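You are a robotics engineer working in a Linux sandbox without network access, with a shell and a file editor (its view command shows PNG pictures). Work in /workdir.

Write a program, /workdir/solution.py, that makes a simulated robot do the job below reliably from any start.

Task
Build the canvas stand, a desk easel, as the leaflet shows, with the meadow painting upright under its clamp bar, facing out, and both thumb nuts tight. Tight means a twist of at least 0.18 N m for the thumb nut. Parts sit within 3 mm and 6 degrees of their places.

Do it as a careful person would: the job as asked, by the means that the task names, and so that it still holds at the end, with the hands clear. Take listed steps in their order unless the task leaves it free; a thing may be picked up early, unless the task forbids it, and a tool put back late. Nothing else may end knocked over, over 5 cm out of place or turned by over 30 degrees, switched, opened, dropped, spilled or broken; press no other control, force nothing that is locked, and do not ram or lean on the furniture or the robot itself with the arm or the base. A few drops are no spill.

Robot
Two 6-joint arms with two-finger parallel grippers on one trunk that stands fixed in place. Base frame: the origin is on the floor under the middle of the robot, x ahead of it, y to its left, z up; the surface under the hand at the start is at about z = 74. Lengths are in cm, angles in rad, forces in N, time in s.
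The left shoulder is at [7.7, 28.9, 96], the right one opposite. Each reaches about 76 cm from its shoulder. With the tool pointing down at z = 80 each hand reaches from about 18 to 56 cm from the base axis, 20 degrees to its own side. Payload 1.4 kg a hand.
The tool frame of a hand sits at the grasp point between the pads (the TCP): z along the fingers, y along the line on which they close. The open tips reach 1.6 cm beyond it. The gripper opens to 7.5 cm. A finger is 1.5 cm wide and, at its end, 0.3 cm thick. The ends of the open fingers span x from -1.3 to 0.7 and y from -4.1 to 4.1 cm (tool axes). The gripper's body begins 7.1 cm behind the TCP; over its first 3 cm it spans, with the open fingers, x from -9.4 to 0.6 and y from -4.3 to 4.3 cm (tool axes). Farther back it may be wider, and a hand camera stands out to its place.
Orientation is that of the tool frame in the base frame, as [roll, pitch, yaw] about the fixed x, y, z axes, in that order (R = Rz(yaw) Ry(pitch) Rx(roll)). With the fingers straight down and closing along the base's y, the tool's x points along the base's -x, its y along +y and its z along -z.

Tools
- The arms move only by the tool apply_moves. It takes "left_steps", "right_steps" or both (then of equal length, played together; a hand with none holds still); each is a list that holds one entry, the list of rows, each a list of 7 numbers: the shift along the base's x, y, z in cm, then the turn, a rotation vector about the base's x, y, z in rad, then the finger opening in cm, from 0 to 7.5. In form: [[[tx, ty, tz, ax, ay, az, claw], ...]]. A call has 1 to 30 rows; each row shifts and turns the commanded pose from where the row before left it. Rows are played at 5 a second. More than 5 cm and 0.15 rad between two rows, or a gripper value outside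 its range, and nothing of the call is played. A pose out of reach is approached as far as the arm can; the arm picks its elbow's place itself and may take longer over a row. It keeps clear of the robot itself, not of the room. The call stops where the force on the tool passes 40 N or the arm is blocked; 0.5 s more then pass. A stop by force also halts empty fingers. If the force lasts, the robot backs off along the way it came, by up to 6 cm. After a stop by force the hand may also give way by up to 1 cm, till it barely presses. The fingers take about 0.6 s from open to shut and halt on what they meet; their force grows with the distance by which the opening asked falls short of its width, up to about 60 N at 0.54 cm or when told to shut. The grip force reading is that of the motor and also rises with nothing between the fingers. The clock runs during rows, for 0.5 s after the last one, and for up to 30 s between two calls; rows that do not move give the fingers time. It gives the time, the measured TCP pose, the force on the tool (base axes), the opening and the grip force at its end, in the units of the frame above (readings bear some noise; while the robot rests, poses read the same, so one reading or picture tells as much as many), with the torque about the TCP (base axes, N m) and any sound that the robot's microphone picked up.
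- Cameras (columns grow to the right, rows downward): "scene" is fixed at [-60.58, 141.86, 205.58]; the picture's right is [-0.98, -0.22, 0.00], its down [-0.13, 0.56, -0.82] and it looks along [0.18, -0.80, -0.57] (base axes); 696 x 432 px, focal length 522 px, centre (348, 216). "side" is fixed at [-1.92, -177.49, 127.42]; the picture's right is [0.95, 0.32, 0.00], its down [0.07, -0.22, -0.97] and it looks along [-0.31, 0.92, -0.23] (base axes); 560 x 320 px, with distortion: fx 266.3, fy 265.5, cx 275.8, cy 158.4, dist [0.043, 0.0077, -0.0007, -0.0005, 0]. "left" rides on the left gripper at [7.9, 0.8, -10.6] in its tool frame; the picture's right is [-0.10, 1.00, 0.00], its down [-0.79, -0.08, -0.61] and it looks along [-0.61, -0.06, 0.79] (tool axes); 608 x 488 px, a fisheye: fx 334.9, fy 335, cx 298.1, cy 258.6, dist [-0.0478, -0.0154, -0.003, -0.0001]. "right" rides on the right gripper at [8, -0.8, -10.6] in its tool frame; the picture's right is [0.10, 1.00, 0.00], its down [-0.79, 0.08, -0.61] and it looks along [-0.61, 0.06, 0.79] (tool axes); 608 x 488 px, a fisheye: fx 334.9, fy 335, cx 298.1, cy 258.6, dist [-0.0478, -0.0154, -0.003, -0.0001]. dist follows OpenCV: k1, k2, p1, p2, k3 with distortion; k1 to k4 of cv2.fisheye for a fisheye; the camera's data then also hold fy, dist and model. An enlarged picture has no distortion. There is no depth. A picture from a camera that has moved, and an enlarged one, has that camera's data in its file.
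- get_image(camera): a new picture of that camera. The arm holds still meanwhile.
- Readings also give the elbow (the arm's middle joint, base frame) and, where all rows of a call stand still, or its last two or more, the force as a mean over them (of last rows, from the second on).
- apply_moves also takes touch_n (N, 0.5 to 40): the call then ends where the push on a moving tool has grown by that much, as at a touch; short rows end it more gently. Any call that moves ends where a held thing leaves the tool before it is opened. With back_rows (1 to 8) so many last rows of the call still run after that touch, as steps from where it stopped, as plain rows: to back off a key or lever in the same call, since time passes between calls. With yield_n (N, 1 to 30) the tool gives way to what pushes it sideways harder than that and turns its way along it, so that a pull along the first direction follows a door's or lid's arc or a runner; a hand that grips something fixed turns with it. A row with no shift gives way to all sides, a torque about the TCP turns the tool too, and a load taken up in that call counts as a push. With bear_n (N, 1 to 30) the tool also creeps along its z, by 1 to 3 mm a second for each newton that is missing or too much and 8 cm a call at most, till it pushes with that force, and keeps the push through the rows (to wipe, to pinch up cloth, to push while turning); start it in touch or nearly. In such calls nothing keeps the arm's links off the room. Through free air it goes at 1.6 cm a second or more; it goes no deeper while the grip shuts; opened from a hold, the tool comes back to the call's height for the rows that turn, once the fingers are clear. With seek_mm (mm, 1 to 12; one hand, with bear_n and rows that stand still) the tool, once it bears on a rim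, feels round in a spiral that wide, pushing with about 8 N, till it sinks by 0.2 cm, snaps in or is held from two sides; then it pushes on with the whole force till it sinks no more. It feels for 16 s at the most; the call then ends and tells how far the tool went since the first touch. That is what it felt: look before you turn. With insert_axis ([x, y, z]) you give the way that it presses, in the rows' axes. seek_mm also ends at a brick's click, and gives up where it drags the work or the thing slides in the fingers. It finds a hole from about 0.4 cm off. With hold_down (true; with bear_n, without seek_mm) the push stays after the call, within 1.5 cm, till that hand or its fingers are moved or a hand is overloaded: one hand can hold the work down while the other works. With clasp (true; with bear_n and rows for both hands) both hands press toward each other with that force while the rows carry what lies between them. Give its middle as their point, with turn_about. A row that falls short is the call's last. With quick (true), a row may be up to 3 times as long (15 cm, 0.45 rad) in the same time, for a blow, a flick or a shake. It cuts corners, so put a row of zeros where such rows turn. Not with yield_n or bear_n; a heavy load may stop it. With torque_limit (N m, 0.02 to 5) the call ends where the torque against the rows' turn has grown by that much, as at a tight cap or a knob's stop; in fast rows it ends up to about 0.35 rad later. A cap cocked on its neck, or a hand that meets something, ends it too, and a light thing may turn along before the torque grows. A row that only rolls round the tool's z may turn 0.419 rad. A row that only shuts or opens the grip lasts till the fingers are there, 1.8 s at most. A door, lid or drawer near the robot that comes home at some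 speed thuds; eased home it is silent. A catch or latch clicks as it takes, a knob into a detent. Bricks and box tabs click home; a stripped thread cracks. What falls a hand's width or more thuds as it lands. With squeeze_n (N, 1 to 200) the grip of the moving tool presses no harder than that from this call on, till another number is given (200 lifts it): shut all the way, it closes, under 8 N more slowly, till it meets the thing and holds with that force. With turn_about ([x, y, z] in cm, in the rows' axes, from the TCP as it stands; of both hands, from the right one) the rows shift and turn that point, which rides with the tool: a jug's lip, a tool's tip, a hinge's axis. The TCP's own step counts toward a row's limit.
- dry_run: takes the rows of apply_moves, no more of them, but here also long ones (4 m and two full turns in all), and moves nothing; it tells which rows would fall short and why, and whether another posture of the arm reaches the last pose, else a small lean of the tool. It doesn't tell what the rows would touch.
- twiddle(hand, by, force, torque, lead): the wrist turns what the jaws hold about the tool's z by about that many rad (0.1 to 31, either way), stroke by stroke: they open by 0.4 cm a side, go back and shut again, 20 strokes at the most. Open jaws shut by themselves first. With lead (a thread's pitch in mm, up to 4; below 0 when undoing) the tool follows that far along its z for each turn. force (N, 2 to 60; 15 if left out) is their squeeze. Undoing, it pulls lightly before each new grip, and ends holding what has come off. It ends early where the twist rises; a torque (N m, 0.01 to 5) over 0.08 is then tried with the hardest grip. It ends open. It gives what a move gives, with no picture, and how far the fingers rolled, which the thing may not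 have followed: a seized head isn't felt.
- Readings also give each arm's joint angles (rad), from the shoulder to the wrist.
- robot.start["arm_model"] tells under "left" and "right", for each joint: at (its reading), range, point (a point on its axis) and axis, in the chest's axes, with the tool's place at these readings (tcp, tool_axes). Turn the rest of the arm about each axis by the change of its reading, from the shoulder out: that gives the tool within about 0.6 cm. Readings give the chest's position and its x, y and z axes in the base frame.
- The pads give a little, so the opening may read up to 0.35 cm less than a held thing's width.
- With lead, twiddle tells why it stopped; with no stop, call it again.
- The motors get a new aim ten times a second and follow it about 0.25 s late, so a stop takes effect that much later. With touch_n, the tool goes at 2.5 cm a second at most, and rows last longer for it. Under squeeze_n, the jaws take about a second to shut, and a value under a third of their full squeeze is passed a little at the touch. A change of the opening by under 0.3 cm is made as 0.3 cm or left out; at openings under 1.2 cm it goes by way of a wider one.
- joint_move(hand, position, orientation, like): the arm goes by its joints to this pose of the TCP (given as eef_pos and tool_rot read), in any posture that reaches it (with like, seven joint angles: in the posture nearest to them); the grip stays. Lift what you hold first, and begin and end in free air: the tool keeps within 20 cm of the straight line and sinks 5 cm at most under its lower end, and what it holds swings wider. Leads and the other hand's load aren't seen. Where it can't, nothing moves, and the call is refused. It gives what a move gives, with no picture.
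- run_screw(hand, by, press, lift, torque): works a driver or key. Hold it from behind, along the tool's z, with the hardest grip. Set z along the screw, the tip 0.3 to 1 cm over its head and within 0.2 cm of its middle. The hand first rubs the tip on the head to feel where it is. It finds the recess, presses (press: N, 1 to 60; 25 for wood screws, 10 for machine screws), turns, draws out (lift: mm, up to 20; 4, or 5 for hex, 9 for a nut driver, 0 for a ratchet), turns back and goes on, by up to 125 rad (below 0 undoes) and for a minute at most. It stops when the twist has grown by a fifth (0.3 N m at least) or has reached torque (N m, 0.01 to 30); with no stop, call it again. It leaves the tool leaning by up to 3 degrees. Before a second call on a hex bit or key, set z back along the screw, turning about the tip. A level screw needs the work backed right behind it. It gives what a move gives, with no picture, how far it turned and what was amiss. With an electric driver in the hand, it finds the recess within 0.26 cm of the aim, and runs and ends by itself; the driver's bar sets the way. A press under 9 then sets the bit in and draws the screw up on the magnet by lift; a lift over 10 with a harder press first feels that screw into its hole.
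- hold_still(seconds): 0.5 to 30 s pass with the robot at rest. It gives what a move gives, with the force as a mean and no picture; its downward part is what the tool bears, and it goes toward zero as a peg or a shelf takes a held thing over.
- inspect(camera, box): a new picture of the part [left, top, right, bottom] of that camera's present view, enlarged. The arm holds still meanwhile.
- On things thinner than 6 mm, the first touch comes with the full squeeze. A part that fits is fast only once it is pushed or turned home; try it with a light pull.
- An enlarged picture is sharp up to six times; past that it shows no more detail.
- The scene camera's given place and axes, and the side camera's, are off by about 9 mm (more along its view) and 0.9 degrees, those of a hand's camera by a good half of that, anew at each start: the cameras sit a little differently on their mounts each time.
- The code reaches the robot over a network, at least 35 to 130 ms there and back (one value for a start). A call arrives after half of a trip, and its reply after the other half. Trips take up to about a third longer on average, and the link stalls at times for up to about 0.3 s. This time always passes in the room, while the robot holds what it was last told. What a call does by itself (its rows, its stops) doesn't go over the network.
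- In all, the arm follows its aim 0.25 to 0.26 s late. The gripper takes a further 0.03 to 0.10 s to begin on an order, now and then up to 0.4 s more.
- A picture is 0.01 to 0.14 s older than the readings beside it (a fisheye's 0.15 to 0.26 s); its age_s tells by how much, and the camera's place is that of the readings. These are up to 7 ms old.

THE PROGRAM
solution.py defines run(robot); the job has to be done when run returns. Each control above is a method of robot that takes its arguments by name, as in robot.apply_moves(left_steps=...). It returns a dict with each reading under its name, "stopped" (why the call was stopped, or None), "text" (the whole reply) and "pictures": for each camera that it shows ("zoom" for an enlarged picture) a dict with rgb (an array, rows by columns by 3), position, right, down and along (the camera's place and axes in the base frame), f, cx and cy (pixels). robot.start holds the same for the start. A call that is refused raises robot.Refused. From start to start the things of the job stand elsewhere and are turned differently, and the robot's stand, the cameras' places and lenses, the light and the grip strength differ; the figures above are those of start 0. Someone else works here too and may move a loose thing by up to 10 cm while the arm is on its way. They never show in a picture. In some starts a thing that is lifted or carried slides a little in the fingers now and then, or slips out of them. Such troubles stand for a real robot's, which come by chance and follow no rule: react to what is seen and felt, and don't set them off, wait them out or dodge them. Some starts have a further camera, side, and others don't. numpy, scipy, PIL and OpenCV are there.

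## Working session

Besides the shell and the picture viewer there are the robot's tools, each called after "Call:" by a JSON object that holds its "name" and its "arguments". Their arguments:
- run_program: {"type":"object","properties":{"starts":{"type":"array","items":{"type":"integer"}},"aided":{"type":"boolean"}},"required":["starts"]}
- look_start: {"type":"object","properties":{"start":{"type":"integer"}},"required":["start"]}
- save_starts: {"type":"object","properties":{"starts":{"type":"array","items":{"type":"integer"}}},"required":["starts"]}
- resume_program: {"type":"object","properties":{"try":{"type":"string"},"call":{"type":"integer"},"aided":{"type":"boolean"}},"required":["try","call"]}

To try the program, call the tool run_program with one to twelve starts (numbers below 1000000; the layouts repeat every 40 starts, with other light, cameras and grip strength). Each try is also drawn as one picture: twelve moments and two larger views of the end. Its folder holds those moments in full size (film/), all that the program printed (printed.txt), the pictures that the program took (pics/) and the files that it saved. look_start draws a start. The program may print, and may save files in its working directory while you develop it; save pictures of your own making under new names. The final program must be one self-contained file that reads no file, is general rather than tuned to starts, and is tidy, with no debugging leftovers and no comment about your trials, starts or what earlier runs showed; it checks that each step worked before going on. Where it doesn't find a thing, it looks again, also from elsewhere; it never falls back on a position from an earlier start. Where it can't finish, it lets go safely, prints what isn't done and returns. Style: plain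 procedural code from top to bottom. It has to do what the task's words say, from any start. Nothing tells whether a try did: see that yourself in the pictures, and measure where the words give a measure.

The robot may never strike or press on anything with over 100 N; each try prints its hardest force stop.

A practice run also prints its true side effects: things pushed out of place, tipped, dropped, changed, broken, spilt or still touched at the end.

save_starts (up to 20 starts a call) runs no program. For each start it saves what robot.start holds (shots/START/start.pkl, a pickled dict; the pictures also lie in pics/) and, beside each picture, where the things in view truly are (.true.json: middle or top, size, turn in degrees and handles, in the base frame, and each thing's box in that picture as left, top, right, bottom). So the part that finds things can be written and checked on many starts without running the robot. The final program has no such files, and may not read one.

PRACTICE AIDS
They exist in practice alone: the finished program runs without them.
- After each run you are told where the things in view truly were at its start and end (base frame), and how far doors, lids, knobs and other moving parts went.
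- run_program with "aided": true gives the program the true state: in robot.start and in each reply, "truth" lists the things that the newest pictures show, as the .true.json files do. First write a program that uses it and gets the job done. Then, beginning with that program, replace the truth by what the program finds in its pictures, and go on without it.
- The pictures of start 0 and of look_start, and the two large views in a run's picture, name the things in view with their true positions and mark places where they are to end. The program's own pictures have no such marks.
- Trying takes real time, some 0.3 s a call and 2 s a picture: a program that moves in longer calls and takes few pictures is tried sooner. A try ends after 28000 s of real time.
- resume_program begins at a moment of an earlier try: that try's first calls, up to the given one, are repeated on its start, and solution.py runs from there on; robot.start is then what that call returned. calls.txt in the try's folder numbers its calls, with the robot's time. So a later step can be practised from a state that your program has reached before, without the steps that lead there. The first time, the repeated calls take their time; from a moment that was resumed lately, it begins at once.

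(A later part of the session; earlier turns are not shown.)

```bash
cd /workdir && cat src/1_geometry.py src/2_shapes.py src/3_arms.py
```

```text
"""Build the canvas stand with the meadow painting in it.

The hand cameras find the parts by fitting their shapes to the pictures; the same fits calibrate
both arms.  A small planner picks arms, grasps and paths.  Every step is checked by sight or feel.
Lengths are in cm, angles in rad, forces in N; poses are 4 x 4 matrices and may come in stacks.
"""
from types import SimpleNamespace

import cv2
import numpy as np
from scipy.spatial.transform import Rotation

PI = np.pi
EYE = np.eye(4)
HANDS = ("left", "right")
OTHER = {"left": "right", "right": "left"}
SIDE = {"left": 1, "right": -1}
TABLE_Z = 74.0

S = SimpleNamespace()  # everything the program knows; filled by begin()


class Trouble(Exception):
    """A step did not work out; the text says what went wrong."""


# ------------------------------------------------------------------------------------ geometry

def length(v):
    return np.sqrt((np.asarray(v) ** 2).sum(-1))


def unit(v):
    return np.asarray(v) / (length(v)[..., None] + 1e-12)


def dot(a, b):
    return (a * b).sum(-1)


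def skew(v):
    return np.cross(np.eye(3), np.asarray(v)[..., None, :])


def nudge(step):
    """Pose from six numbers: a rotation vector and a shift."""
    step = np.asarray(step, float)
    angle = length(step[..., :3])[..., None, None]
    K = skew(unit(step[..., :3]))
    T = np.zeros(step.shape[:-1] + (4, 4))
    T[..., :3, :3] = np.eye(3) + np.sin(angle) * K + (1 - np.cos(angle)) * (K @ K)
    T[..., :3, 3] = step[..., 3:]
    T[..., 3, 3] = 1
    return T


def step_of(T):
    """The six numbers that nudge() turns into this pose."""
    turn = Rotation.from_matrix(T[..., :3, :3].reshape(-1, 3, 3)).as_rotvec()
    return np.concatenate([turn.reshape(T.shape[:-2] + (3,)), T[..., :3, 3]], -1)


def at(x=0.0, y=0.0, z=0.0):
    place = np.stack(np.broadcast_arrays(x, y, z), -1)
    T = np.tile(EYE, place.shape[:-1] + (1, 1))
    T[..., :3, 3] = place
    return T


def turn(axis, angle):
    """Rotation about the x, y or z axis (0, 1 or 2)."""
    i, j = (axis + 1) % 3, (axis + 2) % 3
    T = np.tile(EYE, np.shape(angle) + (1, 1))
    T[..., i, i] = T[..., j, j] = np.cos(angle)
    T[..., j, i] = np.sin(angle)
    T[..., i, j] = -T[..., j, i]
    return T


def inv(T):
    out = np.array(T)
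    out[..., :3, :3] = np.swapaxes(T[..., :3, :3], -1, -2)
    out[..., :3, 3] = -(out[..., :3, :3] @ T[..., :3, 3:])[..., 0]
    return out


def rotated(T, vectors):
    return vectors @ np.swapaxes(T[..., :3, :3], -1, -2)


def placed(T, points):
    return rotated(T, points) + T[..., None, :3, 3]


def adjoint(T):
    """Carries a small step from the axes of T to the axes that T is given in."""
    R = T[:3, :3]
    return np.block([[R, np.zeros((3, 3))], [skew(T[:3, 3]) @ R, R]])


def aimed(place, z, x):
    """Pose whose z points along z, with its x as near to x as can be."""
    place, z, x = np.broadcast_arrays(place, unit(z), x)
    x = unit(x - z * dot(x, z)[..., None])
    T = np.tile(EYE, z.shape[:-1] + (1, 1))
    T[..., :3, :] = np.stack([x, np.cross(z, x), z, place], -1)
    return T


def between(A, B, share):
    """Poses on the straight way from A to B."""
    return A @ nudge(np.multiply.outer(share, step_of(inv(A) @ B)))


def apart(A, B):
    """Distance and angle between poses."""
    step = step_of(inv(A) @ B)
    return length(step[..., 3:]), length(step[..., :3])


def grid(*ranges):
    """Every combination of the values, as one flat array for each range."""
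    return [a.ravel() for a in np.meshgrid(*ranges, indexing="ij")]


# ------------------------------------------------------------------------------------ the things

# Colours as (brightness, red over green, green over blue) in logarithms, relative to the table.
COLOURS = {
    "table": ((-0.15, 0.02, 0.03), (0.35, 0.06, 0.08)),
    "wood": ((0.10, 0.22, 0.41), (0.42, 0.065, 0.11)),
    "walnut": ((-0.62, 0.42, 0.33), (0.42, 0.10, 0.14)),
    "green": ((-0.35, -0.22, 0.25), (0.45, 0.08, 0.10)),
    "brass": ((-0.20, 0.26, 0.92), (0.55, 0.10, 0.21)),
    "meadow": ((-0.30, -0.17, 0.76), (0.45, 0.12, 0.23)),
    "sky": ((0.00, -0.20, -0.15), (0.40, 0.09, 0.09)),
    "paper": ((0.60, 0.04, 0.08), (0.25, 0.06, 0.08)),
    "dark": ((-1.30, 0.00, 0.00), (0.35, 0.10, 0.12)),
}
CLASSES = list(COLOURS) + ["pale", None]
ZERO = np.zeros(3)
X, Y, Z = np.eye(3)


def line(a, b, out, face, other=ZERO, radius=0.0, colour=None, gap=0.9):
    """Samples along an edge: centre, tangent, outward, the two face normals, radius, colour."""
    a, b = np.array(a, float), np.array(b, float)
    count = int(np.clip(length(b - a) / gap + 1, 2, 16))
    rim = min(0.25, 0.25 * length(b - a)) * unit(b - a)
    return [np.r_[p, unit(b - a), out, face, other, radius, CLASSES.index(colour)]
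            for p in np.linspace(a + rim, b - rim, count)]


def circle(centre, radius, face, outward, colour, round_off=0.0, count=20):
    """Samples round the outer (outward 1) or the inner (outward -1) rim of a flat face."""
    rows = []
    for a in np.arange(count) * 2 * PI / count:
        ray = np.array([np.cos(a), np.sin(a), 0])
        wall = ray if outward > 0 and not round_off else ZERO
        rows.append(np.r_[centre + radius * ray, np.cross(Z, ray), outward * ray, face, wall, round_off,
                          CLASSES.index(colour)])
    return rows


def moved(rows, T):
    rows = np.array(rows)
    vectors = rotated(T, rows[:, 3:15].reshape(-1, 3)).reshape(-1, 12)
    return list(np.hstack([placed(T, rows[:, :3]), vectors, rows[:, 15:]]))


def box(T, size, colour, bevel=0.03):
    half, rows = np.array(size) / 2, []
    for k, a, b in zip(*grid(range(3), (-1, 1), (-1, 1))):
        along, face, other = np.eye(3)[k], a * np.eye(3)[k - 1], b * np.eye(3)[k - 2]
        mid = (face + other) * (half - bevel)
        rows += line(mid - along * half, mid + along * half, unit(face + other), face, other, bevel, colour)
    return SimpleNamespace(pose=T, half=half, corner=0.0, rows=moved(rows, T))


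def drum(low, high, radius, colour):
    rows = circle(high * Z, radius, Z, 1, colour) + circle(low * Z, radius, -Z, 1, colour)
    if radius < 0.5:
        rows = []
    for face, other in ((X, Y), (Y, -X), (-X, -Y), (-Y, X)):
        rows += line(low * Z, high * Z, unit(face + other), face, other, radius, colour, 0.5)
    half = np.array([radius, radius, (high - low) / 2])
    return SimpleNamespace(pose=at(z=(low + high) / 2), half=half, corner=radius, rows=rows)


def square_hole(T, wide, deep, colour, face=Z):
    rows = []
    for out, along in ((X, Y), (-X, Y), (Y, X), (-Y, X)):
        half = np.array([wide, deep, 0]) / 2
        rows += line((-out - along) * half, (-out + along) * half, out, face, colour=colour, gap=0.5)
    return moved(rows, T)


def depth_to(poses, half, corner, points):
    """Signed distance of points (..., n, 3) from each of k solids, as (..., k, n)."""
    local = np.abs(placed(inv(poses), points[..., None, :, :])) - half[:, None]
    a, b = local[..., 0] + corner[:, None], local[..., 1] + corner[:, None]
    flat = np.hypot(np.maximum(a, 0), np.maximum(b, 0)) + np.minimum(np.maximum(a, b), 0) - corner[:, None]
    tall = local[..., 2]
    return np.hypot(np.maximum(flat, 0), np.maximum(tall, 0)) + np.minimum(np.maximum(flat, tall), 0)


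def shape(solids, marks=(), lies=(EYE,), twins=(EYE,), flip=None):
    """A rigid thing.  lies: the ways it can rest on the table, the usual one first;
    twins: the turns that leave it unchanged; flip: a turn that leaves it looking much the same."""
    form = SimpleNamespace(poses=np.array([s.pose for s in solids]), half=np.array([s.half for s in solids]),
                           corner=np.array([s.corner for s in solids]), twins=np.array(twins), flip=flip)
    rows = np.array([row for s in solids for row in s.rows])
    tips = rows[:, :3] + rows[:, 15:16] * unit(rows[:, 9:12] + rows[:, 12:15])
    form.skin = tips
    for k in (9, 12):
        beyond = tips + 0.2 * rows[:, k:k + 3] - 0.1 * rows[:, 21 - k:24 - k]
        keep = depth_to(form.poses, form.half, form.corner, beyond).min(0) > 0
        rows, tips = rows[keep], tips[keep]
    rows = np.vstack([rows, *marks])
    form.centre, form.tangent, form.out, form.face, form.other = rows[:, :15].reshape(-1, 5, 3).swapaxes(0, 1)
    form.radius, form.colour = rows[:, 15], rows[:, 16].astype(int)
    form.middle = (form.skin.min(0) + form.skin.max(0)) / 2
    form.reach = length(form.skin - form.middle).max()
    form.lies = []
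    for way in lies:
        middle = rotated(way, form.middle)
        form.lies.append(at(-middle[0], -middle[1], TABLE_Z - rotated(way, form.skin)[:, 2].min()) @ way)
    return form


def bar(size, offset, hole, colour, extra=(), **traits):
    """A cross bar; its origin is on the underside, midway between the two holes."""
    marks = []
    for x, (z, face) in ((x, top) for x in (-6, 6) for top in ((size[2], Z), (0, -Z))):
        if len(hole) == 2:
            marks += square_hole(at(x, 0, z), *hole, colour, face)
        else:
            marks += circle(np.array([x, 0, z]), hole[0] / 2, face, -1, colour, count=10)
    return shape([box(at(0, offset, size[2] / 2), size, colour), *extra], marks, **traits)


LEAN = np.radians(10)
RISE = at(0, 2.7, 6.2) @ turn(0, -LEAN)  # midway between the socket mouths, z along the uprights
RING = at(7.5, -5.68, 2.0)
REST_FLOOR = 0.8  # the painting stands this high in its rest
HALF_TURN = turn(2, PI)
ROLLS = turn(0, np.array([0, PI, PI / 2, -PI / 2]))
SPINS = turn(2, np.arange(24) * PI / 12)
LEAFLET_SHEET = at(0, -9.5, 0.2) @ turn(0, -PI / 6)


def finger_outline():
    """The edges of the open fingers that the hand's own camera sees against the table."""
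    outer = ((0.54, 0.37, 1.35), (0.56, 0.62, -0.1), (0.58, 0.78, -1.15), (0.6, 1.33, -2.55), (0.63, 2.26, -4.85))
    inner = ((-1.17, 0.07, 1.1), (-1.5, 0.02, 0.45), (-2.85, 0.08, -1.2), (-4.2, 0.18, -2.6))
    rows = []
    for side in (-1, 1):
        for corners, out in ((outer, side * Y), (inner, -side * Y)):
            corners = (np.array(corners) + 3.75 * Y) * (1, side, 1)
            for a, b in zip(corners, corners[1:]):
                rows += line(a, b, out, X, colour="dark", gap=0.3)
        rows += line((0.52, 3.8 * side, 1.5), (0.52, 4.05 * side, 1.5), Z, X, colour="dark")
    return rows


def all_shapes():
    sockets = [box(RISE @ at(x, 0, -2.3), (3.6, 2.7, 4.6), "wood", 0.08) for x in (-6, 6)]
    mouths = square_hole(RISE @ at(-6), 2.08, 1.28, "wood") + square_hole(RISE @ at(6), 2.08, 1.28, "wood")
    ring = [row for way in (1, -1) for row in circle(RING[:3, 3] + 0.3 * Z, 2.25, Z, way, "brass", 0.25)]
    # A long outward vector marks a soft border: it is judged by its colours and not fitted as an edge.
    scenery = (line((-8, -0.8, 7.3), (8, -0.8, 7.3), 5 * Z, -Y, colour="meadow", gap=1.5)
               + line((-8, -0.8, 13), (3, -0.8, 13), 4 * Z, -Y, colour="sky", gap=1.5)
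               + line((-9, -0.8, 1), (-9, -0.8, 6), -1.5 * X, -Y, colour="meadow", gap=0.6)
               + line((9, -0.8, 1), (9, -0.8, 6), 1.5 * X, -Y, colour="meadow", gap=0.6))
    return {
        "base": shape([box(at(z=1), (22, 17, 2), "wood", 0.15), *sockets], mouths + ring, flip=HALF_TURN),
        "upright": shape([box(at(z=6), (2, 1.2, 12), "wood", 0.08), box(at(z=16.35), (1.4, 1.2, 8.7), "wood", 0.08),
                          drum(20.7, 23.1, 0.3, None)], lies=[turn(0, -PI / 2), turn(1, PI / 2)],
                         twins=(EYE, HALF_TURN), flip=at(z=20.7) @ turn(0, PI)),
        "ledge": bar((20, 5.2, 1.4), -1.3, (2.08, 1.28), "walnut", lies=ROLLS, flip=at(y=-2.6) @ HALF_TURN,
                     extra=[box(at(0, -3.58, 1.75), (20, 0.64, 0.7), "walnut", 0.1)]),
        "back rail": bar((15.6, 2.7, 1.8), 0, (1.48, 1.28), "wood", lies=ROLLS[[0, 2]],
                         twins=(EYE, HALF_TURN)),
        "clamp bar": bar((15.6, 5.1, 2.0), -1.2, (1.48, 1.28), "green", lies=ROLLS, flip=at(y=-2.4) @ HALF_TURN),
        "head rail": bar((15.6, 2.4, 1.2), 0, (0.8,), "walnut", lies=ROLLS[[0, 2]], twins=(EYE, HALF_TURN)),
        "nut": shape([drum(0.4, 1.4, 1.3, "brass"), drum(0, 0.4, 0.8, "brass")],
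                     circle(1.4 * Z, 0.33, Z, -1, None, count=8) + circle(ZERO, 0.33, -Z, -1, None, count=8),
                     lies=ROLLS[:3], twins=SPINS),
        "cup": shape([drum(0, 4.2, 1.85, "pale")], circle(4.2 * Z, 1.52, Z, -1, "pale"), lies=ROLLS[:3], twins=SPINS),
        "painting": shape([box(at(z=6.5), (18, 1.6, 13), None, 0.05)], scenery, lies=ROLLS[[0, 3, 2]]),
        "rest": shape([box(at(z=0.4), (12, 6, 0.8), "wood", 0.12)]
                      + [box(at(0, y, 1.8), (11, 1.0, 2), "wood", 0.12) for y in (-1.4, 1.4)]),
        "fingers": shape([box(at(-4.4, 0, -8.1), (10, 10, 2), None)], finger_outline()),
        "leaflet": shape([box(LEAFLET_SHEET @ at(0, 0.2, 15.05), (42, 0.4, 30.1), "paper")]),
    }


SHAPES = all_shapes()
KINDS = {"leaflet": "leaflet", "base": "base", "painting": "painting", "rest": "rest", "ledge": "ledge",
         "clamp bar": "clamp bar", "upright 1": "upright", "upright 2": "upright", "back rail": "back rail",
         "head rail": "head rail", "cup": "cup", "nut 1": "nut", "nut 2": "nut"}



SOCKET_DEPTH = 3.2
# Where each part ends up on the base, and how far above that place it first meets the stand.
SEATS = {
    "upright 1": (RISE @ at(-6, 0, -SOCKET_DEPTH), SOCKET_DEPTH),
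    "upright 2": (RISE @ at(6, 0, -SOCKET_DEPTH), SOCKET_DEPTH),
    "ledge": (RISE, 23.1 - SOCKET_DEPTH),
    "back rail": (RISE @ at(z=12 - SOCKET_DEPTH), 11.1),
    "painting": (RISE @ at(0, -2.3, 1.4), 0.7),
    "clamp bar": (RISE @ at(z=13.8), 9.3 - SOCKET_DEPTH),
    "head rail": (RISE @ at(z=20.7 - SOCKET_DEPTH), 2.4),
    "nut 1": (RISE @ at(-6, 0, 21.9 - SOCKET_DEPTH), 1.2),
    "nut 2": (RISE @ at(6, 0, 21.9 - SOCKET_DEPTH), 1.2),
    "cup": (RING, 0.6),
}
# ------------------------------------------------------------------------------------ the arms

JOINT_AXES = (2, 1, 1, 1, 2, 0)
LINKS = (EYE, at(2, 0, 0), at(0, 0, 26.4) @ turn(1, -PI / 2), at(24.5, 0, 6), at(7.4, 0, 0), EYE)
FLANGE = at(16.63, 0, -4.4) @ turn(1, PI / 2)
UPPER_ARM, FOREARM, ELBOW_BEND = 26.4, np.hypot(24.5, 6), np.arctan2(6, 24.5)
JOINT_LOW = np.array([-2.0, -1.536, 0.035, -1.536, -1.536, -2.059])
JOINT_HIGH = np.array([2.0, 2.059, 3.054, 1.536, 1.536, 2.059])


def arm_frames(root, joints):
    """The frames of the six joints and of the tool."""
    frames, T = [], root
    for k, axis in enumerate(JOINT_AXES):
        T = T @ LINKS[k] @ turn(axis, joints[..., k])
        frames.append(T)
    return frames + [T @ FLANGE]


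def arm_joints(root, T):
    """Joint angles for tool poses, and how far the wrist stays short of a stretched arm."""
    T = inv(root) @ T @ inv(FLANGE)
    wrist = T[..., :3, 3]
    yaw = np.arctan2(wrist[..., 1], wrist[..., 0])
    A = turn(2, -yaw) @ T
    pitch = np.arctan2(-A[..., 2, 0], A[..., 0, 0])
    out = A[..., 0, 3] - 2 - 7.4 * np.cos(pitch)
    up = wrist[..., 2] + 7.4 * np.sin(pitch)
    span = np.hypot(out, up)
    bend = np.arccos(np.clip((span ** 2 - UPPER_ARM ** 2 - FOREARM ** 2) / (2 * UPPER_ARM * FOREARM), -1, 1))
    shoulder = np.arctan2(out, up) - np.arctan2(FOREARM * np.sin(bend), UPPER_ARM + FOREARM * np.cos(bend))
    elbow = bend + ELBOW_BEND
    joints = [yaw, shoulder, elbow, pitch - shoulder - elbow + PI / 2,
              np.arcsin(np.clip(A[..., 1, 0], -1, 1)), np.arctan2(-A[..., 1, 2], A[..., 1, 1])]
    return np.stack(joints, -1), UPPER_ARM + FOREARM - span


def read_joints(reply, hand):
    q, s = reply[hand + "_joint angles"], -SIDE[hand]
    return np.array([s * q[0], q[1], q[3], q[4], s * (PI / 2 - q[5]), s * q[6]])


def hand_balls():
    """Balls (centre, radius, finger side) that fill the gripper, in the tool's axes."""
    balls = []
    for z, back, radius in ((1.42, -1.2, 0.17), (0.6, -1.6, 0.24), (-0.3, -2.2, 0.33), (-1.3, -3.1, 0.45),
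                            (-2.5, -4.2, 0.63), (-3.7, -5.4, 0.85), (-5.0, -6.7, 1.1), (-6.2, -8.0, 1.25)):
        for x, side in zip(*grid(np.linspace(back + radius, 0.6 - radius, 3 if z > 0 else 4), (-1, 1))):
            balls.append((x, side * radius, z, radius, side))
    balls += [(x, y, -8.2, 1.3, 0) for x, y in zip(*grid(np.linspace(-8.2, -0.6, 4), np.linspace(-4, 4, 4)))]
    balls += [(-4.4, 0, z, 3.2, 0) for z in (-11.5, -15)]
    balls += [(x, 0, -12, 0.7, 0) for x in (0, 1.5, 3, 4.5, 6)] + [(8.4, 0, -11.3, 1.9, 0)]
    return np.array(balls)


HAND_BALLS = hand_balls()
PAD = np.array([-0.35, 0, 0.9])  # the middle of the pads' tips
ARM_BALLS = ((1, 0, 0, 4.5), (1, 0, 7, 3.8), (1, 0, 13, 3.8), (1, 0, 20, 3.8), (2, 0, 0, 4.5), (2, 4, 6, 3.8),
             (2, 9, 6, 3.3), (2, 14, 6, 3.3), (2, 19, 6, 3.3), (3, 0, 0, 4.0), (3, 4, 4, 3.5), (4, 0, 0, 3.3),
             (4, 0, 4.5, 3.3), (4, 0, 8, 3.3))  # joint, x, z, radius
BALL_RADII = np.r_[HAND_BALLS[:, 3], [ball[3] for ball in ARM_BALLS]]


def gripper_points(opening):
    return HAND_BALLS[:, :3] + np.multiply.outer(np.asarray(opening) / 2, HAND_BALLS[:, 4:] * Y)


def ball_centres(hand, joints, opening):
    """Where the balls of a whole arm are at these true joint angles."""
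    frames = arm_frames(true_root(hand), joints)
    links = [placed(frames[k], np.array([[x, 0, z]], float)) for k, x, z, _ in ARM_BALLS]
    return np.concatenate([placed(frames[-1], gripper_points(opening))] + links, -2)
```

```bash
cd /workdir && cat src/4_estimate.py src/5_vision.py
```

```text
# ------------------------------------------------------------------------------------ what is where
# One Kalman filter holds the errors of both arms and the poses of all things.  An arm has six rows of
# six: joint offsets, errors of its root and its flange, sag under weight, camera mount, passing drift.

ARM_SLOT = {"left": slice(0, 36), "right": slice(36, 72)}
SLOT = {name: slice(72 + 6 * k, 78 + 6 * k) for k, name in enumerate(KINDS)}
STATE = 72 + 6 * len(KINDS)
DRIFT = np.array([0.0015, 0.0015, 0.002, 0.003, 0.003, 0.003])
SAG = np.array([0, 0.5, 0.7, 9, 6, 0]) * 1e-4
ARM_SPREAD = np.r_[[0.04] * 6, [0.015] * 3, [0.4] * 3, [0.01] * 3, [0.15] * 3,
                   0, 1e-4, 1.5e-4, 5e-4, 5e-4, 8e-4, [0.008] * 3, 0.3, 0.35, 0.6, DRIFT]


def spread(angles, shifts, axes=EYE):
    """Covariance of a pose from its spreads about and along the given axes."""
    A = np.kron(np.eye(2), axes[:3, :3])
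    return A @ np.diag(np.r_[np.broadcast_to(angles, 3), np.broadcast_to(shifts, 3)] ** 2) @ A.T


def shifted(covariance, T):
    """A covariance given in the axes of T, in the axes that T is given in."""
    return adjoint(T) @ covariance @ adjoint(T).T


def table_spread(T, angle, shift):
    """Covariance, in its own axes, of a thing that lies on the table."""
    return spread((0.002, 0.002, angle), (shift, shift, 0.02), inv(T))


def note_joints(hand, joints):
    """Take a new joint reading; the drift fades as the arm moves."""
    arm = S.arm[hand]
    change = np.abs(joints - arm.joints).max()
    keep = np.exp(-change / 0.15) * (0.85 if change > 0 else 1)
    drift = np.arange(STATE)[ARM_SLOT[hand]][30:]
    S.x[drift] *= keep
    S.P[drift] *= keep
    S.P[:, drift] *= keep
    S.P[drift, drift] += (1 - keep ** 2) * DRIFT ** 2
    frames = arm_frames(arm.root, joints)
    masses = ((2, frames[2][:3, 3]), (3, frames[3][:3, 3]), (6, (frames[6] @ at(-3, 0, -12))[:3, 3]))
    arm.joints = joints
    arm.lever = np.array([sum(np.cross(place - frames[k][:3, 3], -Z) @ frames[k][:3, axis]
                              for link, place in masses if link > k) for k, axis in enumerate(JOINT_AXES)])


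def true_root(hand):
    return S.arm[hand].root @ nudge(S.x[ARM_SLOT[hand]][6:12])


def true_joints(hand, x=None):
    offsets, _, _, sag, _, drift = (S.x if x is None else x)[ARM_SLOT[hand]].reshape(6, 6)
    return S.arm[hand].joints + offsets + (SAG + sag) * S.arm[hand].lever + drift


def chain(name, x):
    """World pose of a hand or thing in state x, and how it shifts and turns with that state."""
    if name == "table":
        return EYE, np.zeros((6, STATE))
    if name in HANDS:
        errors = x[ARM_SLOT[name]].reshape(6, 6)
        root = S.arm[name].root @ nudge(errors[1])
        frames = arm_frames(root, true_joints(name, x))
        T = frames[-1] @ nudge(errors[2])
        axes = np.stack([adjoint(F)[:, axis] for F, axis in zip(frames, JOINT_AXES)], 1)
        J = np.zeros((6, STATE))
        J[:, ARM_SLOT[name]] = np.hstack([axes, adjoint(root), adjoint(T), axes * S.arm[name].lever,
                                          np.zeros((6, 6)), axes])
        return T, J
    thing = S.things[name]
    T, J = chain(thing.parent, x)
    T = T @ thing.pose @ nudge(x[SLOT[name]])
    J[:, SLOT[name]] += adjoint(T)
    return T, J


def camera_chain(hand, x):
    T, J = chain(hand, x)
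    mount = np.arange(STATE)[ARM_SLOT[hand]][24:30]
    T = T @ S.arm[hand].mount @ nudge(x[mount])
    J[:, mount] += adjoint(T)
    return T, J


def where(name):
    return chain(name, S.x)[0]


def form_of(name):
    return SHAPES[KINDS.get(name, "fingers")]


def middle_of(name):
    return placed(where(name), form_of(name).middle[None])[0]


def put(name, parent, T, covariance):
    """Start the belief about a thing anew: it is at world pose T and moves with its parent."""
    S.things[name] = SimpleNamespace(parent=parent, pose=inv(where(parent)) @ T, firm=False, trust=2)
    slot = SLOT[name]
    S.x[slot] = S.P[slot] = S.P[:, slot] = 0
    S.P[slot, slot] = covariance


def loosen(name, covariance):
    S.P[SLOT[name], SLOT[name]] += covariance
    S.things[name].firm = False


def retwin(name, twin):
    """Describe a symmetric thing by another of its equal poses."""
    S.things[name].pose = S.things[name].pose @ twin
    A, slot = adjoint(inv(twin)), SLOT[name]
    S.P[slot] = A @ S.P[slot]
    S.P[:, slot] = S.P[:, slot] @ A.T


def forget(name):
    S.last_seen[name] = middle_of(name)
    del S.things[name]


def commit(x, P):
    S.x, S.P = x.copy(), (P + P.T) / 2
    for name, thing in S.things.items():
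        thing.pose = thing.pose @ nudge(S.x[SLOT[name]])
        S.x[SLOT[name]] = 0


def children(parent):
    return [name for name, thing in S.things.items() if thing.parent == parent]


# ------------------------------------------------------------------------------------ pictures

GOOD = 0.45  # a thing counts as seen when this share of its outline is found
OPPONENTS = np.array([[0.2, 0.3, 0.1], [1.0, -1.0, 0.0], [0.4, 0.4, -0.8]], np.float32)


def project(lens, points):
    x, y, z = np.moveaxis(points, -1, 0)
    if lens.get("model") == "fisheye":
        off = np.hypot(x, y) + 1e-9
        angle = np.minimum(np.arctan2(off, z), 1.45)
        gain = angle * np.polyval([*lens["dist"][::-1], 1], angle * angle) / off
    else:
        gain = 1 / np.maximum(z, 1e-3)
    return np.stack([lens["f"] * gain * x + lens["cx"], lens.get("fy", lens["f"]) * gain * y + lens["cy"]], -1) - 0.5


def rays(lens, pixels):
    """Directions, in the camera's axes, of the pixels of a fisheye picture."""
    flat = (pixels + 0.5 - (lens["cx"], lens["cy"])) / lens["f"]
    angle = length(flat)
    for _ in range(8):
        angle = np.minimum(length(flat) / np.polyval([*lens["dist"][::-1], 1], angle * angle), 1.45)
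    return np.concatenate([np.sin(angle)[..., None] * unit(flat), np.cos(angle)[..., None]], -1)


def sample(image, pixels):
    u, v = np.moveaxis(pixels.astype(np.float32), -1, 0)
    return cv2.remap(image, u, v, cv2.INTER_LINEAR, borderMode=cv2.BORDER_REPLICATE)


def cell(pic, pixels):
    """Row and column of the pixels, held inside the picture."""
    rows, columns = pic.cover.shape
    return (np.clip(pixels[..., 1] + 0.5, 0, rows - 1).astype(int),
            np.clip(pixels[..., 0] + 0.5, 0, columns - 1).astype(int))


def robot_cover(lens, camera):
    """For each pixel the distance from which on the robot or the picture's border hides things."""
    rows, columns = lens["rgb"].shape[:2]
    cover = np.full((rows, columns), 1e3, np.float32)
    centres = np.vstack([ball_centres(h, true_joints(h), S.arm[h].opening) for h in HANDS])
    centres, radii = placed(inv(camera), centres), np.tile(BALL_RADII, 2) + 0.3
    spots = project(lens, centres)
    sizes = length(project(lens, centres + radii[:, None] * unit(np.cross(centres, Z + 0.01 * X))) - spots)
    for k in np.argsort(-length(centres)):
        if centres[k, 2] > radii[k] and np.abs(spots[k]).max() < 5000:
            cv2.circle(cover, tuple(spots[k].astype(int)), int(min(sizes[k], 3000)),
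                       float(length(centres[k]) - radii[k] / 2), -1)
    cv2.rectangle(cover, (0, 0), (columns - 1, rows - 1), 0, 6)
    if lens.get("model") == "fisheye":
        v, u = np.ogrid[:rows, :columns]
        cover[np.hypot(u - lens["cx"], v - lens["cy"]) > 0.95 * lens["f"]] = 0
    return cover


def table_grey(lens, camera, tones):
    """The commonest colour where the middle of the table must be."""
    x, y = grid(np.arange(38, 62, 0.5), np.arange(-45, 45, 0.5))
    pixels = project(lens, placed(inv(camera), np.stack([x, y, TABLE_Z + 0 * x], -1)))
    pixels = pixels[(np.abs(pixels - (304, 160)) < (270, 150)).all(1)]
    found = sample(tones, pixels[None])[0]
    found = found[found[:, 0] > np.percentile(found[:, 0], 25)][::3]
    alike = length(found[:, None, 1:] - found[None, :, 1:]) < 0.07
    plain = np.exp(-(found[:, 2] / 0.6) ** 2)
    return np.median(found[alike[np.argmax(alike.sum(1) * plain)]], 0)


def prepare(hand, lens):
    """A picture with all that the searches and fits need of it."""
    arm, camera = S.arm[hand], camera_chain(hand, S.x)[0]
    zoom = 1.0 if lens.get("model") == "fisheye" else float(np.clip(lens["f"] / 335, 1, 2.5))
    rgb = lens["rgb"].astype(np.float32)
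    logs = np.log(cv2.GaussianBlur(rgb, (0, 0), 1.0 * zoom) + 6)
    tones = np.dstack([logs[..., 1], logs[..., 0] - logs[..., 1], logs[..., 1] - logs[..., 2]])
    if arm.grey is None:
        arm.grey = table_grey(lens, camera, tones)
    tones -= arm.grey
    odds = np.stack([np.exp(-0.5 * (((tones - np.float32(mean)) / np.float32(width)) ** 2).sum(-1))
                     for mean, width in COLOURS.values()])
    odds /= odds.sum(0) + 0.004
    ridge = tones[..., 0] - cv2.GaussianBlur(tones[..., 0], (0, 0), 5 * zoom)
    pale = np.clip(ridge / 0.12, 0, 1) * (odds[0] + odds[CLASSES.index("paper")])
    balance = np.exp([-arm.grey[1], 0, arm.grey[2]]).astype(np.float32)
    return SimpleNamespace(hand=hand, lens=lens, zoom=zoom, cover=robot_cover(lens, camera),
                           odds=np.concatenate([odds, pale[None], np.full_like(pale, 0.5)[None]]),
                           image=(cv2.GaussianBlur(rgb, (0, 0), 0.6 * zoom) * balance) @ OPPONENTS.T)


def outline(form, T, pick):
    """For poses T in the camera's axes: which edge samples show, whether on the silhouette, and their
    places and outward directions in the thing's axes."""
    view = unit(inv(T)[:, None, :3, 3] - form.centre[pick])
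    first, second = dot(view, form.face[pick]) > 0, dot(view, form.other[pick]) > 0
    pose, k = np.nonzero((first != second) | (first & (form.radius[pick] < 0.2) & (len(T) == 1)))
    rim, view, k = (first != second)[pose, k], view[pose, k], pick[k]
    across = unit(np.cross(form.tangent[k], view))
    across *= np.sign(dot(across, form.out[k]) + 1e-9)[:, None]
    points = form.centre[k] + form.radius[k, None] * np.where(rim[:, None], across, form.out[k])
    return pose, k, rim, points, across


def contrast(pic, form, T, stride=1):
    """How well each pose lays the thing's silhouette on a patch of its colour, and the samples in view."""
    pose, k, rim, points, across = outline(form, T, np.nonzero(form.colour < len(CLASSES) - 1)[0][::stride])
    pose, k, points, across = pose[rim], k[rim], points[rim], across[rim] * length(form.out[k[rim]])[:, None]
    R = T[pose, :3, :3]
    points, across = (R @ points[..., None])[..., 0] + T[pose, :3, 3], (R @ across[..., None])[..., 0]
    inner, outer = cell(pic, project(pic.lens, points - 0.22 * across)), cell(pic, project(pic.lens, points + 0.45 * across))
    shown = (np.minimum(pic.cover[inner], pic.cover[outer]) > length(points)) & (points[:, 2] > 0)
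    colour = form.colour[k]
    value = pic.odds[(colour, *inner)] * (1 - pic.odds[(colour, *outer)]) * (0.6 + 0.4 * pic.odds[(0, *outer)])
    count = np.bincount(pose, shown, len(T))
    return np.bincount(pose, value * shown, len(T)) / (count + 0.3 * (np.bincount(pose, None, len(T)) - count) + 1), count


def scenery(x):
    """All solids of the known things, in the world."""
    names = list(S.things)
    return (np.concatenate([chain(n, x)[0] @ form_of(n).poses for n in names]),
            np.concatenate([form_of(n).half - 0.3 * form_of(n).corner[:, None] * (1, 1, 0) for n in names]))


def hidden(solids, eye, points):
    """Which points lie behind a solid, seen from the eye."""
    poses, half = inv(solids[0]), np.maximum(solids[1][:, None] - 0.06, 0.01)
    start = placed(poses, eye[None])
    way = placed(poses, points) - start + 1e-9
    near, far = (-half - start) / way, (half - start) / way
    enter, leave = np.minimum(near, far).max(-1), np.maximum(near, far).min(-1)
    return ((enter < leave) & (enter < 1) & (leave > 0)).any(0)


def find_edges(pic, name, x, span, solids):
    """Look across each visible edge sample for the edge in the picture, up to span pixels off."""
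    form, T, camera = form_of(name), chain(name, x)[0], camera_chain(pic.hand, x)[0]
    pick = np.nonzero((length(form.out) < 1.1) & ((name in KINDS) | (form.colour < len(CLASSES) - 1)))[0]
    _, k, rim, points, across = outline(form, (inv(camera) @ T)[None], pick)
    seen = placed(inv(camera) @ T, points)
    pixels = project(pic.lens, seen)
    shown = seen[:, 2] > 1
    if name in KINDS:
        shown &= pic.cover[cell(pic, pixels)] > length(seen)
        shown[shown] = ~hidden(solids, camera[:3, 3], placed(T, (points + 0.05 * across)[shown]))
    if (shown & rim).sum() < 6:
        return None
    share = shown[rim].mean()
    k, rim, points, across, seen, pixels = (a[shown] for a in (k, rim, points, across, seen, pixels))
    along = unit(project(pic.lens, seen + 0.01 * rotated(inv(camera) @ T, form.tangent[k])) - pixels)
    normal = along[:, ::-1] * (1, -1)
    normal *= np.sign(dot(normal, project(pic.lens, seen + 0.01 * rotated(inv(camera) @ T, across)) - pixels))[:, None]
    offsets = np.arange(-span - 1, span + 1.1, 0.5)
    track = pixels[:, None] + pic.zoom * offsets[:, None] * normal[:, None]
    profile = sum(sample(pic.image, track + pic.zoom * aside * along[:, None]) for aside in (-1.5, 0, 1.5)) / 3
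    slope = length(profile[:, 2:] - profile[:, :-2]) / (profile[..., :1].mean(1) + 15)
    colour, reach = form.colour[k, None], 2 * pic.zoom * normal[:, None]
    agree = pic.odds[(colour, *cell(pic, track - reach))] * (1 - 0.7 * pic.odds[(colour, *cell(pic, track + reach))])
    agree = np.where(rim[:, None], agree, 0.3)[:, 2:-2]
    peak = (slope[:, 1:-1] >= slope[:, 2:]) & (slope[:, 1:-1] > slope[:, :-2])
    score = peak * np.sqrt(slope[:, 1:-1]) * (0.25 + agree) * np.exp(-(offsets[2:-2] / span) ** 2)
    best, each = score.argmax(1), np.arange(len(k))
    before, top, after = (slope[each, best + d] for d in range(3))
    offset = offsets[best + 2] + 0.25 * (before - after) / np.minimum(before - 2 * top + after, -1e-9)
    weight = peak[each, best] * np.clip((top - 0.02) / 0.05, 0, 1) * np.where(rim, 1, 0.4)
    return SimpleNamespace(k=k, rim=rim, points=points, normal=normal, weight=weight, agree=agree[each, best],
                           target=pixels + pic.zoom * offset[:, None] * normal, offset=offset, shown=share)


def relative_chain(pic, name, x):
    """A thing's pose in the camera's axes, and its step in its own axes for a change of the state."""
    T, J = chain(name, x)
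    camera, K = camera_chain(pic.hand, x)
    return inv(camera) @ T, adjoint(inv(T)) @ (J - K)


def edge_information(pic, T, edges, softness, middle):
    """Normal equations of one thing's edge misfits for a step of that thing."""
    pixels = project(pic.lens, placed(T, edges.points))
    slopes = np.stack([dot(project(pic.lens, placed(T, edges.points + 1e-3 * e)) - pixels, edges.normal) / 1e-3
                       for e in np.eye(3)], 1)
    A, misfit = np.hstack([np.cross(edges.points, slopes), slopes]), dot(edges.target - pixels, edges.normal)
    noise = np.hypot(0.7 * pic.zoom, 0.04 * length(slopes))
    weight = edges.weight / noise ** 2 / (1 + (misfit / (softness * noise)) ** 2) ** 2
    info, pull = A.T @ (A * weight[:, None]), A.T @ (weight * misfit)
    blunt = np.linalg.inv(np.eye(6) + info @ shifted(spread(0.002, 0.02), at(*middle)))
    return blunt @ info, blunt @ pull


def fit(pic, names, x, spans=(7, 5, 3, 2, 2)):
    """Adjust the state so that the things' edges lie on the picture's.  Returns the state, its
    covariance, and for each thing in view the share of its silhouette that was found."""
    P, found = S.P, {}
    for span in spans:
        solids = scenery(x) if S.things else None
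        found = {name: find_edges(pic, name, x, span, solids) for name in names}
        found = {name: edges for name, edges in found.items() if edges is not None}
        for softness in (0.8 * span, 0.4 * span + 0.7) if found else ():
            H, info, pull = [], np.zeros((6 * len(found),) * 2), []
            for k, (name, edges) in enumerate(found.items()):
                T, J = relative_chain(pic, name, x)
                info[6 * k:6 * k + 6, 6 * k:6 * k + 6], b = edge_information(pic, T, edges, softness, form_of(name).middle)
                H.append(J)
                pull.append(b)
            H = np.vstack(H)
            gain = S.P @ H.T @ np.linalg.inv(np.eye(len(H)) + info @ H @ S.P @ H.T)
            step = S.x - x + gain @ (np.concatenate(pull) + info @ H @ (x - S.x))
            x = x + step / max(1, np.abs((H @ step).reshape(-1, 6) / (0.1, 0.1, 0.1, 2, 2, 2)).max())
            P = S.P - gain @ info @ H @ S.P
    return x, P, {name: support(edges) for name, edges in found.items()}


def support(edges):
    good = (np.abs(edges.offset) < 1.3) * edges.weight * np.clip(edges.agree / 0.15, 0, 1)
    return good[edges.rim].sum() / (edges.rim.sum() + 2)


def explore(pic, names, P, x):
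    """Random search, within the covariance P, for the state that best lays the things on their colours."""
    values, axes = np.linalg.eigh(P)
    root = (axes * np.sqrt(np.maximum(values, 0))).T
    chains = [(form_of(name), *relative_chain(pic, name, x)) for name in names]
    elite = np.zeros((1, STATE))
    for scale in (1.3, 0.6, 0.3, 0.15, 0.07):
        trials = elite[S.random.integers(len(elite), size=700)] + scale * S.random.normal(size=(700, STATE)) @ root
        trials = np.vstack([elite, trials])
        score = 0
        for form, T, J in chains:
            poses = nudge(trials @ (adjoint(T) @ J).T) @ T if len(names) > 1 else T @ nudge(trials @ J.T)
            score = score + contrast(pic, form, poses, 3 if len(names) > 1 else 1)[0] * np.sqrt(form.reach)
        elite = trials[np.argsort(-score)[:int(2 + 10 * scale)]]
    return x + elite[0]


def doubt(pic, name, P):
    """By how many pixels the thing may be off in the picture."""
    T, J = relative_chain(pic, name, S.x)
    form = form_of(name)
    points = form.skin[::7]
    G = np.concatenate([-skew(points), np.tile(np.eye(3), (len(points), 1, 1))], -1) @ J
    return 335 * np.mean(np.sqrt(dot(G @ P, G).sum(-1)) / length(placed(T, points)))


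def shown_share(pic, name):
    """The share of a thing's outline that should show in the picture."""
    edges = find_edges(pic, name, S.x, 2, scenery(S.x))
    return 0 if edges is None else edges.shown


def track(pic, names, need=GOOD):
    """Fit some things together and take over what those with enough support tell."""
    start = S.x
    if names and np.median([doubt(pic, name, S.P) for name in names]) > 4.5:
        start = explore(pic, names, S.P, S.x)
    x, P, shares = fit(pic, names, start)
    good = [name for name in shares if shares[name] > need]
    if good and len(good) < len(shares):
        x, P, _ = fit(pic, good, start)
    if good:
        commit(x, P)
    for name in good:
        S.things[name].firm = True
    return shares


def slack(name):
    """Covariance of what may have happened to a thing unseen."""
    parent = S.things[name].parent
    if parent == "table":
        return table_spread(where(name), 0.12, 1.0)
    if parent in HANDS:
        return shifted(spread((0.01, 0.15, 0.01), (0.5, 0.03, 0.5)), inv(S.things[name].pose) @ at(*PAD))
    return spread(0.03, (0.2, 0.2, 0.7))


def absorb(pic):
    """Bring the belief in line with a picture.  Returns the support of each thing that should show."""
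    names = [name for name in KINDS if name in S.things and shown_share(pic, name)]
    shares = track(pic, [name for name in names if S.things[name].firm and S.things.get(S.things[name].parent, S.things[name]).firm])
    for name in names:
        group = [name] + [child for child in children(name) if child in names and S.things[child].firm]
        if name not in shares:
            shares.update(track(pic, group))
        if shares.get(name, 1) < GOOD and shown_share(pic, name) > 0.35:
            before, firm = S.P.copy(), S.things[name].firm
            loosen(name, slack(name))
            second = track(pic, group, 0.65)
            if S.things[name].firm:
                shares.update(second)
            else:
                S.P, S.things[name].firm = before, firm
    return shares


def claimed(pic, names):
    """Mask of the pixels that these things fill."""
    mask, camera = np.zeros(pic.cover.shape, np.uint8), inv(camera_chain(pic.hand, S.x)[0])
    for name in names:
        form = form_of(name)
        for T, half in zip(camera @ where(name) @ form.poses, form.half):
            cuts = [np.linspace(-h, h, int(h / 4) + 2) for h in half + 0.1]
            for a, b, c in zip(*grid(*(range(len(cut) - 1) for cut in cuts))):
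                corners = placed(T, np.stack(grid(cuts[0][a:a + 2], cuts[1][b:b + 2], cuts[2][c:c + 2]), -1))
                if corners[:, 2].min() > 1:
                    cv2.fillConvexPoly(mask, cv2.convexHull(project(pic.lens, corners).astype(np.int32)), 1)
    return mask > 0


def likeliest(pic, name, ways):
    """Score and pose on the table that best suit a thing which may lie anywhere in the picture."""
    form, camera = form_of(name), camera_chain(pic.hand, S.x)[0]
    colour = np.bincount(form.colour[form.colour < len(CLASSES) - 1]).argmax()
    taken = claimed(pic, set(S.things) - {name})
    pixels = np.argwhere((pic.odds[colour] > 0.5) & (pic.cover > 100) & ~taken)[:, ::-1]
    if len(pixels) < 10:
        return 0, None
    count = min(30000, 40 * len(pixels))
    sight = rotated(camera, rays(pic.lens, pixels[S.random.integers(len(pixels), size=count)].astype(float)))
    yaw = S.random.uniform(-PI, PI, count)
    poses = turn(2, yaw / 5 - PI / 2 if name == "leaflet" else yaw) @ np.array(form.lies)[S.random.choice(ways, count)]
    poses[:, 2, 3] += REST_FLOOR * (name == "painting" and len(ways) == 1)
    anchors = (form.centre - 0.25 * form.out)[form.colour == colour]
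    anchors = anchors[S.random.integers(len(anchors), size=(2, count))]
    anchors = anchors[0] + (anchors[1] - anchors[0]) * S.random.uniform(0, name not in ("cup", "painting"), (count, 1))
    anchors = placed(poses, anchors[:, None])[:, 0]
    spots = camera[:3, 3] + sight * ((anchors[:, 2] - camera[2, 3]) / np.minimum(sight[:, 2], -1e-3))[:, None] - anchors
    poses = (at(spots[:, 0], spots[:, 1]) @ poses)[(np.abs(spots[:, :2] - (55, 0)) < (40, 70)).all(1)]
    for keep, stride, jitter in ((150, 3, 0), (40, 2, 0.08), (20, 2, 0.04), (10, 1, 0.02), (1, 1, 0.01)):
        if not len(poses):
            return 0, None
        if jitter:
            poses = np.repeat(poses, 1500 // len(poses), 0)
            dx, dy, yaw = jitter * S.random.normal(size=(3, len(poses))) * (np.arange(len(poses)) % 10 > 0)
            middles = at(*placed(poses, form.middle[None])[:, 0].T)
            poses = middles @ at(dx * (2 + form.reach), dy * (2 + form.reach)) @ turn(2, yaw) @ inv(middles) @ poses
        score = contrast(pic, form, inv(camera) @ poses, stride)[0]
        score *= ~taken[cell(pic, project(pic.lens, placed(inv(camera) @ poses, form.middle[None])[:, 0]))]
        order = np.argsort(-score)[:keep]
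        poses, score = poses[order], score[order]
    return score[0], poses[0]


def settle(pic, name, T):
    """Fit a thing on the table, and its look-alike turn, from a rough pose; keep the better if it is good."""
    form, before, best = form_of(name), (S.x.copy(), S.P.copy(), dict(S.things)), None
    for guess in [T] + ([T @ form.flip] if form.flip is not None else []):
        put(name, "table", guess, table_spread(guess, 0.5, 10))
        x, P, shares = fit(pic, [name], S.x, (9, 7, 5, 3, 3, 2, 2))
        share = shares.get(name, 0)
        if best is None or share > best[0]:
            best = (share, x, P, S.things[name])
    S.x, S.P, S.things = before
    if best[0] > 0.55:
        S.things[name] = best[3]
        best[3].firm, best[3].trust = True, 0
        commit(*best[1:3])
    return best[0]


def discover(pic, name, any_way=False):
    """Search the whole picture for a thing on the table."""
    score, T = likeliest(pic, name, range(len(form_of(name).lies) if any_way else 1))
    share = settle(pic, name, T) if score > 0.25 else 0
    return score, share
```

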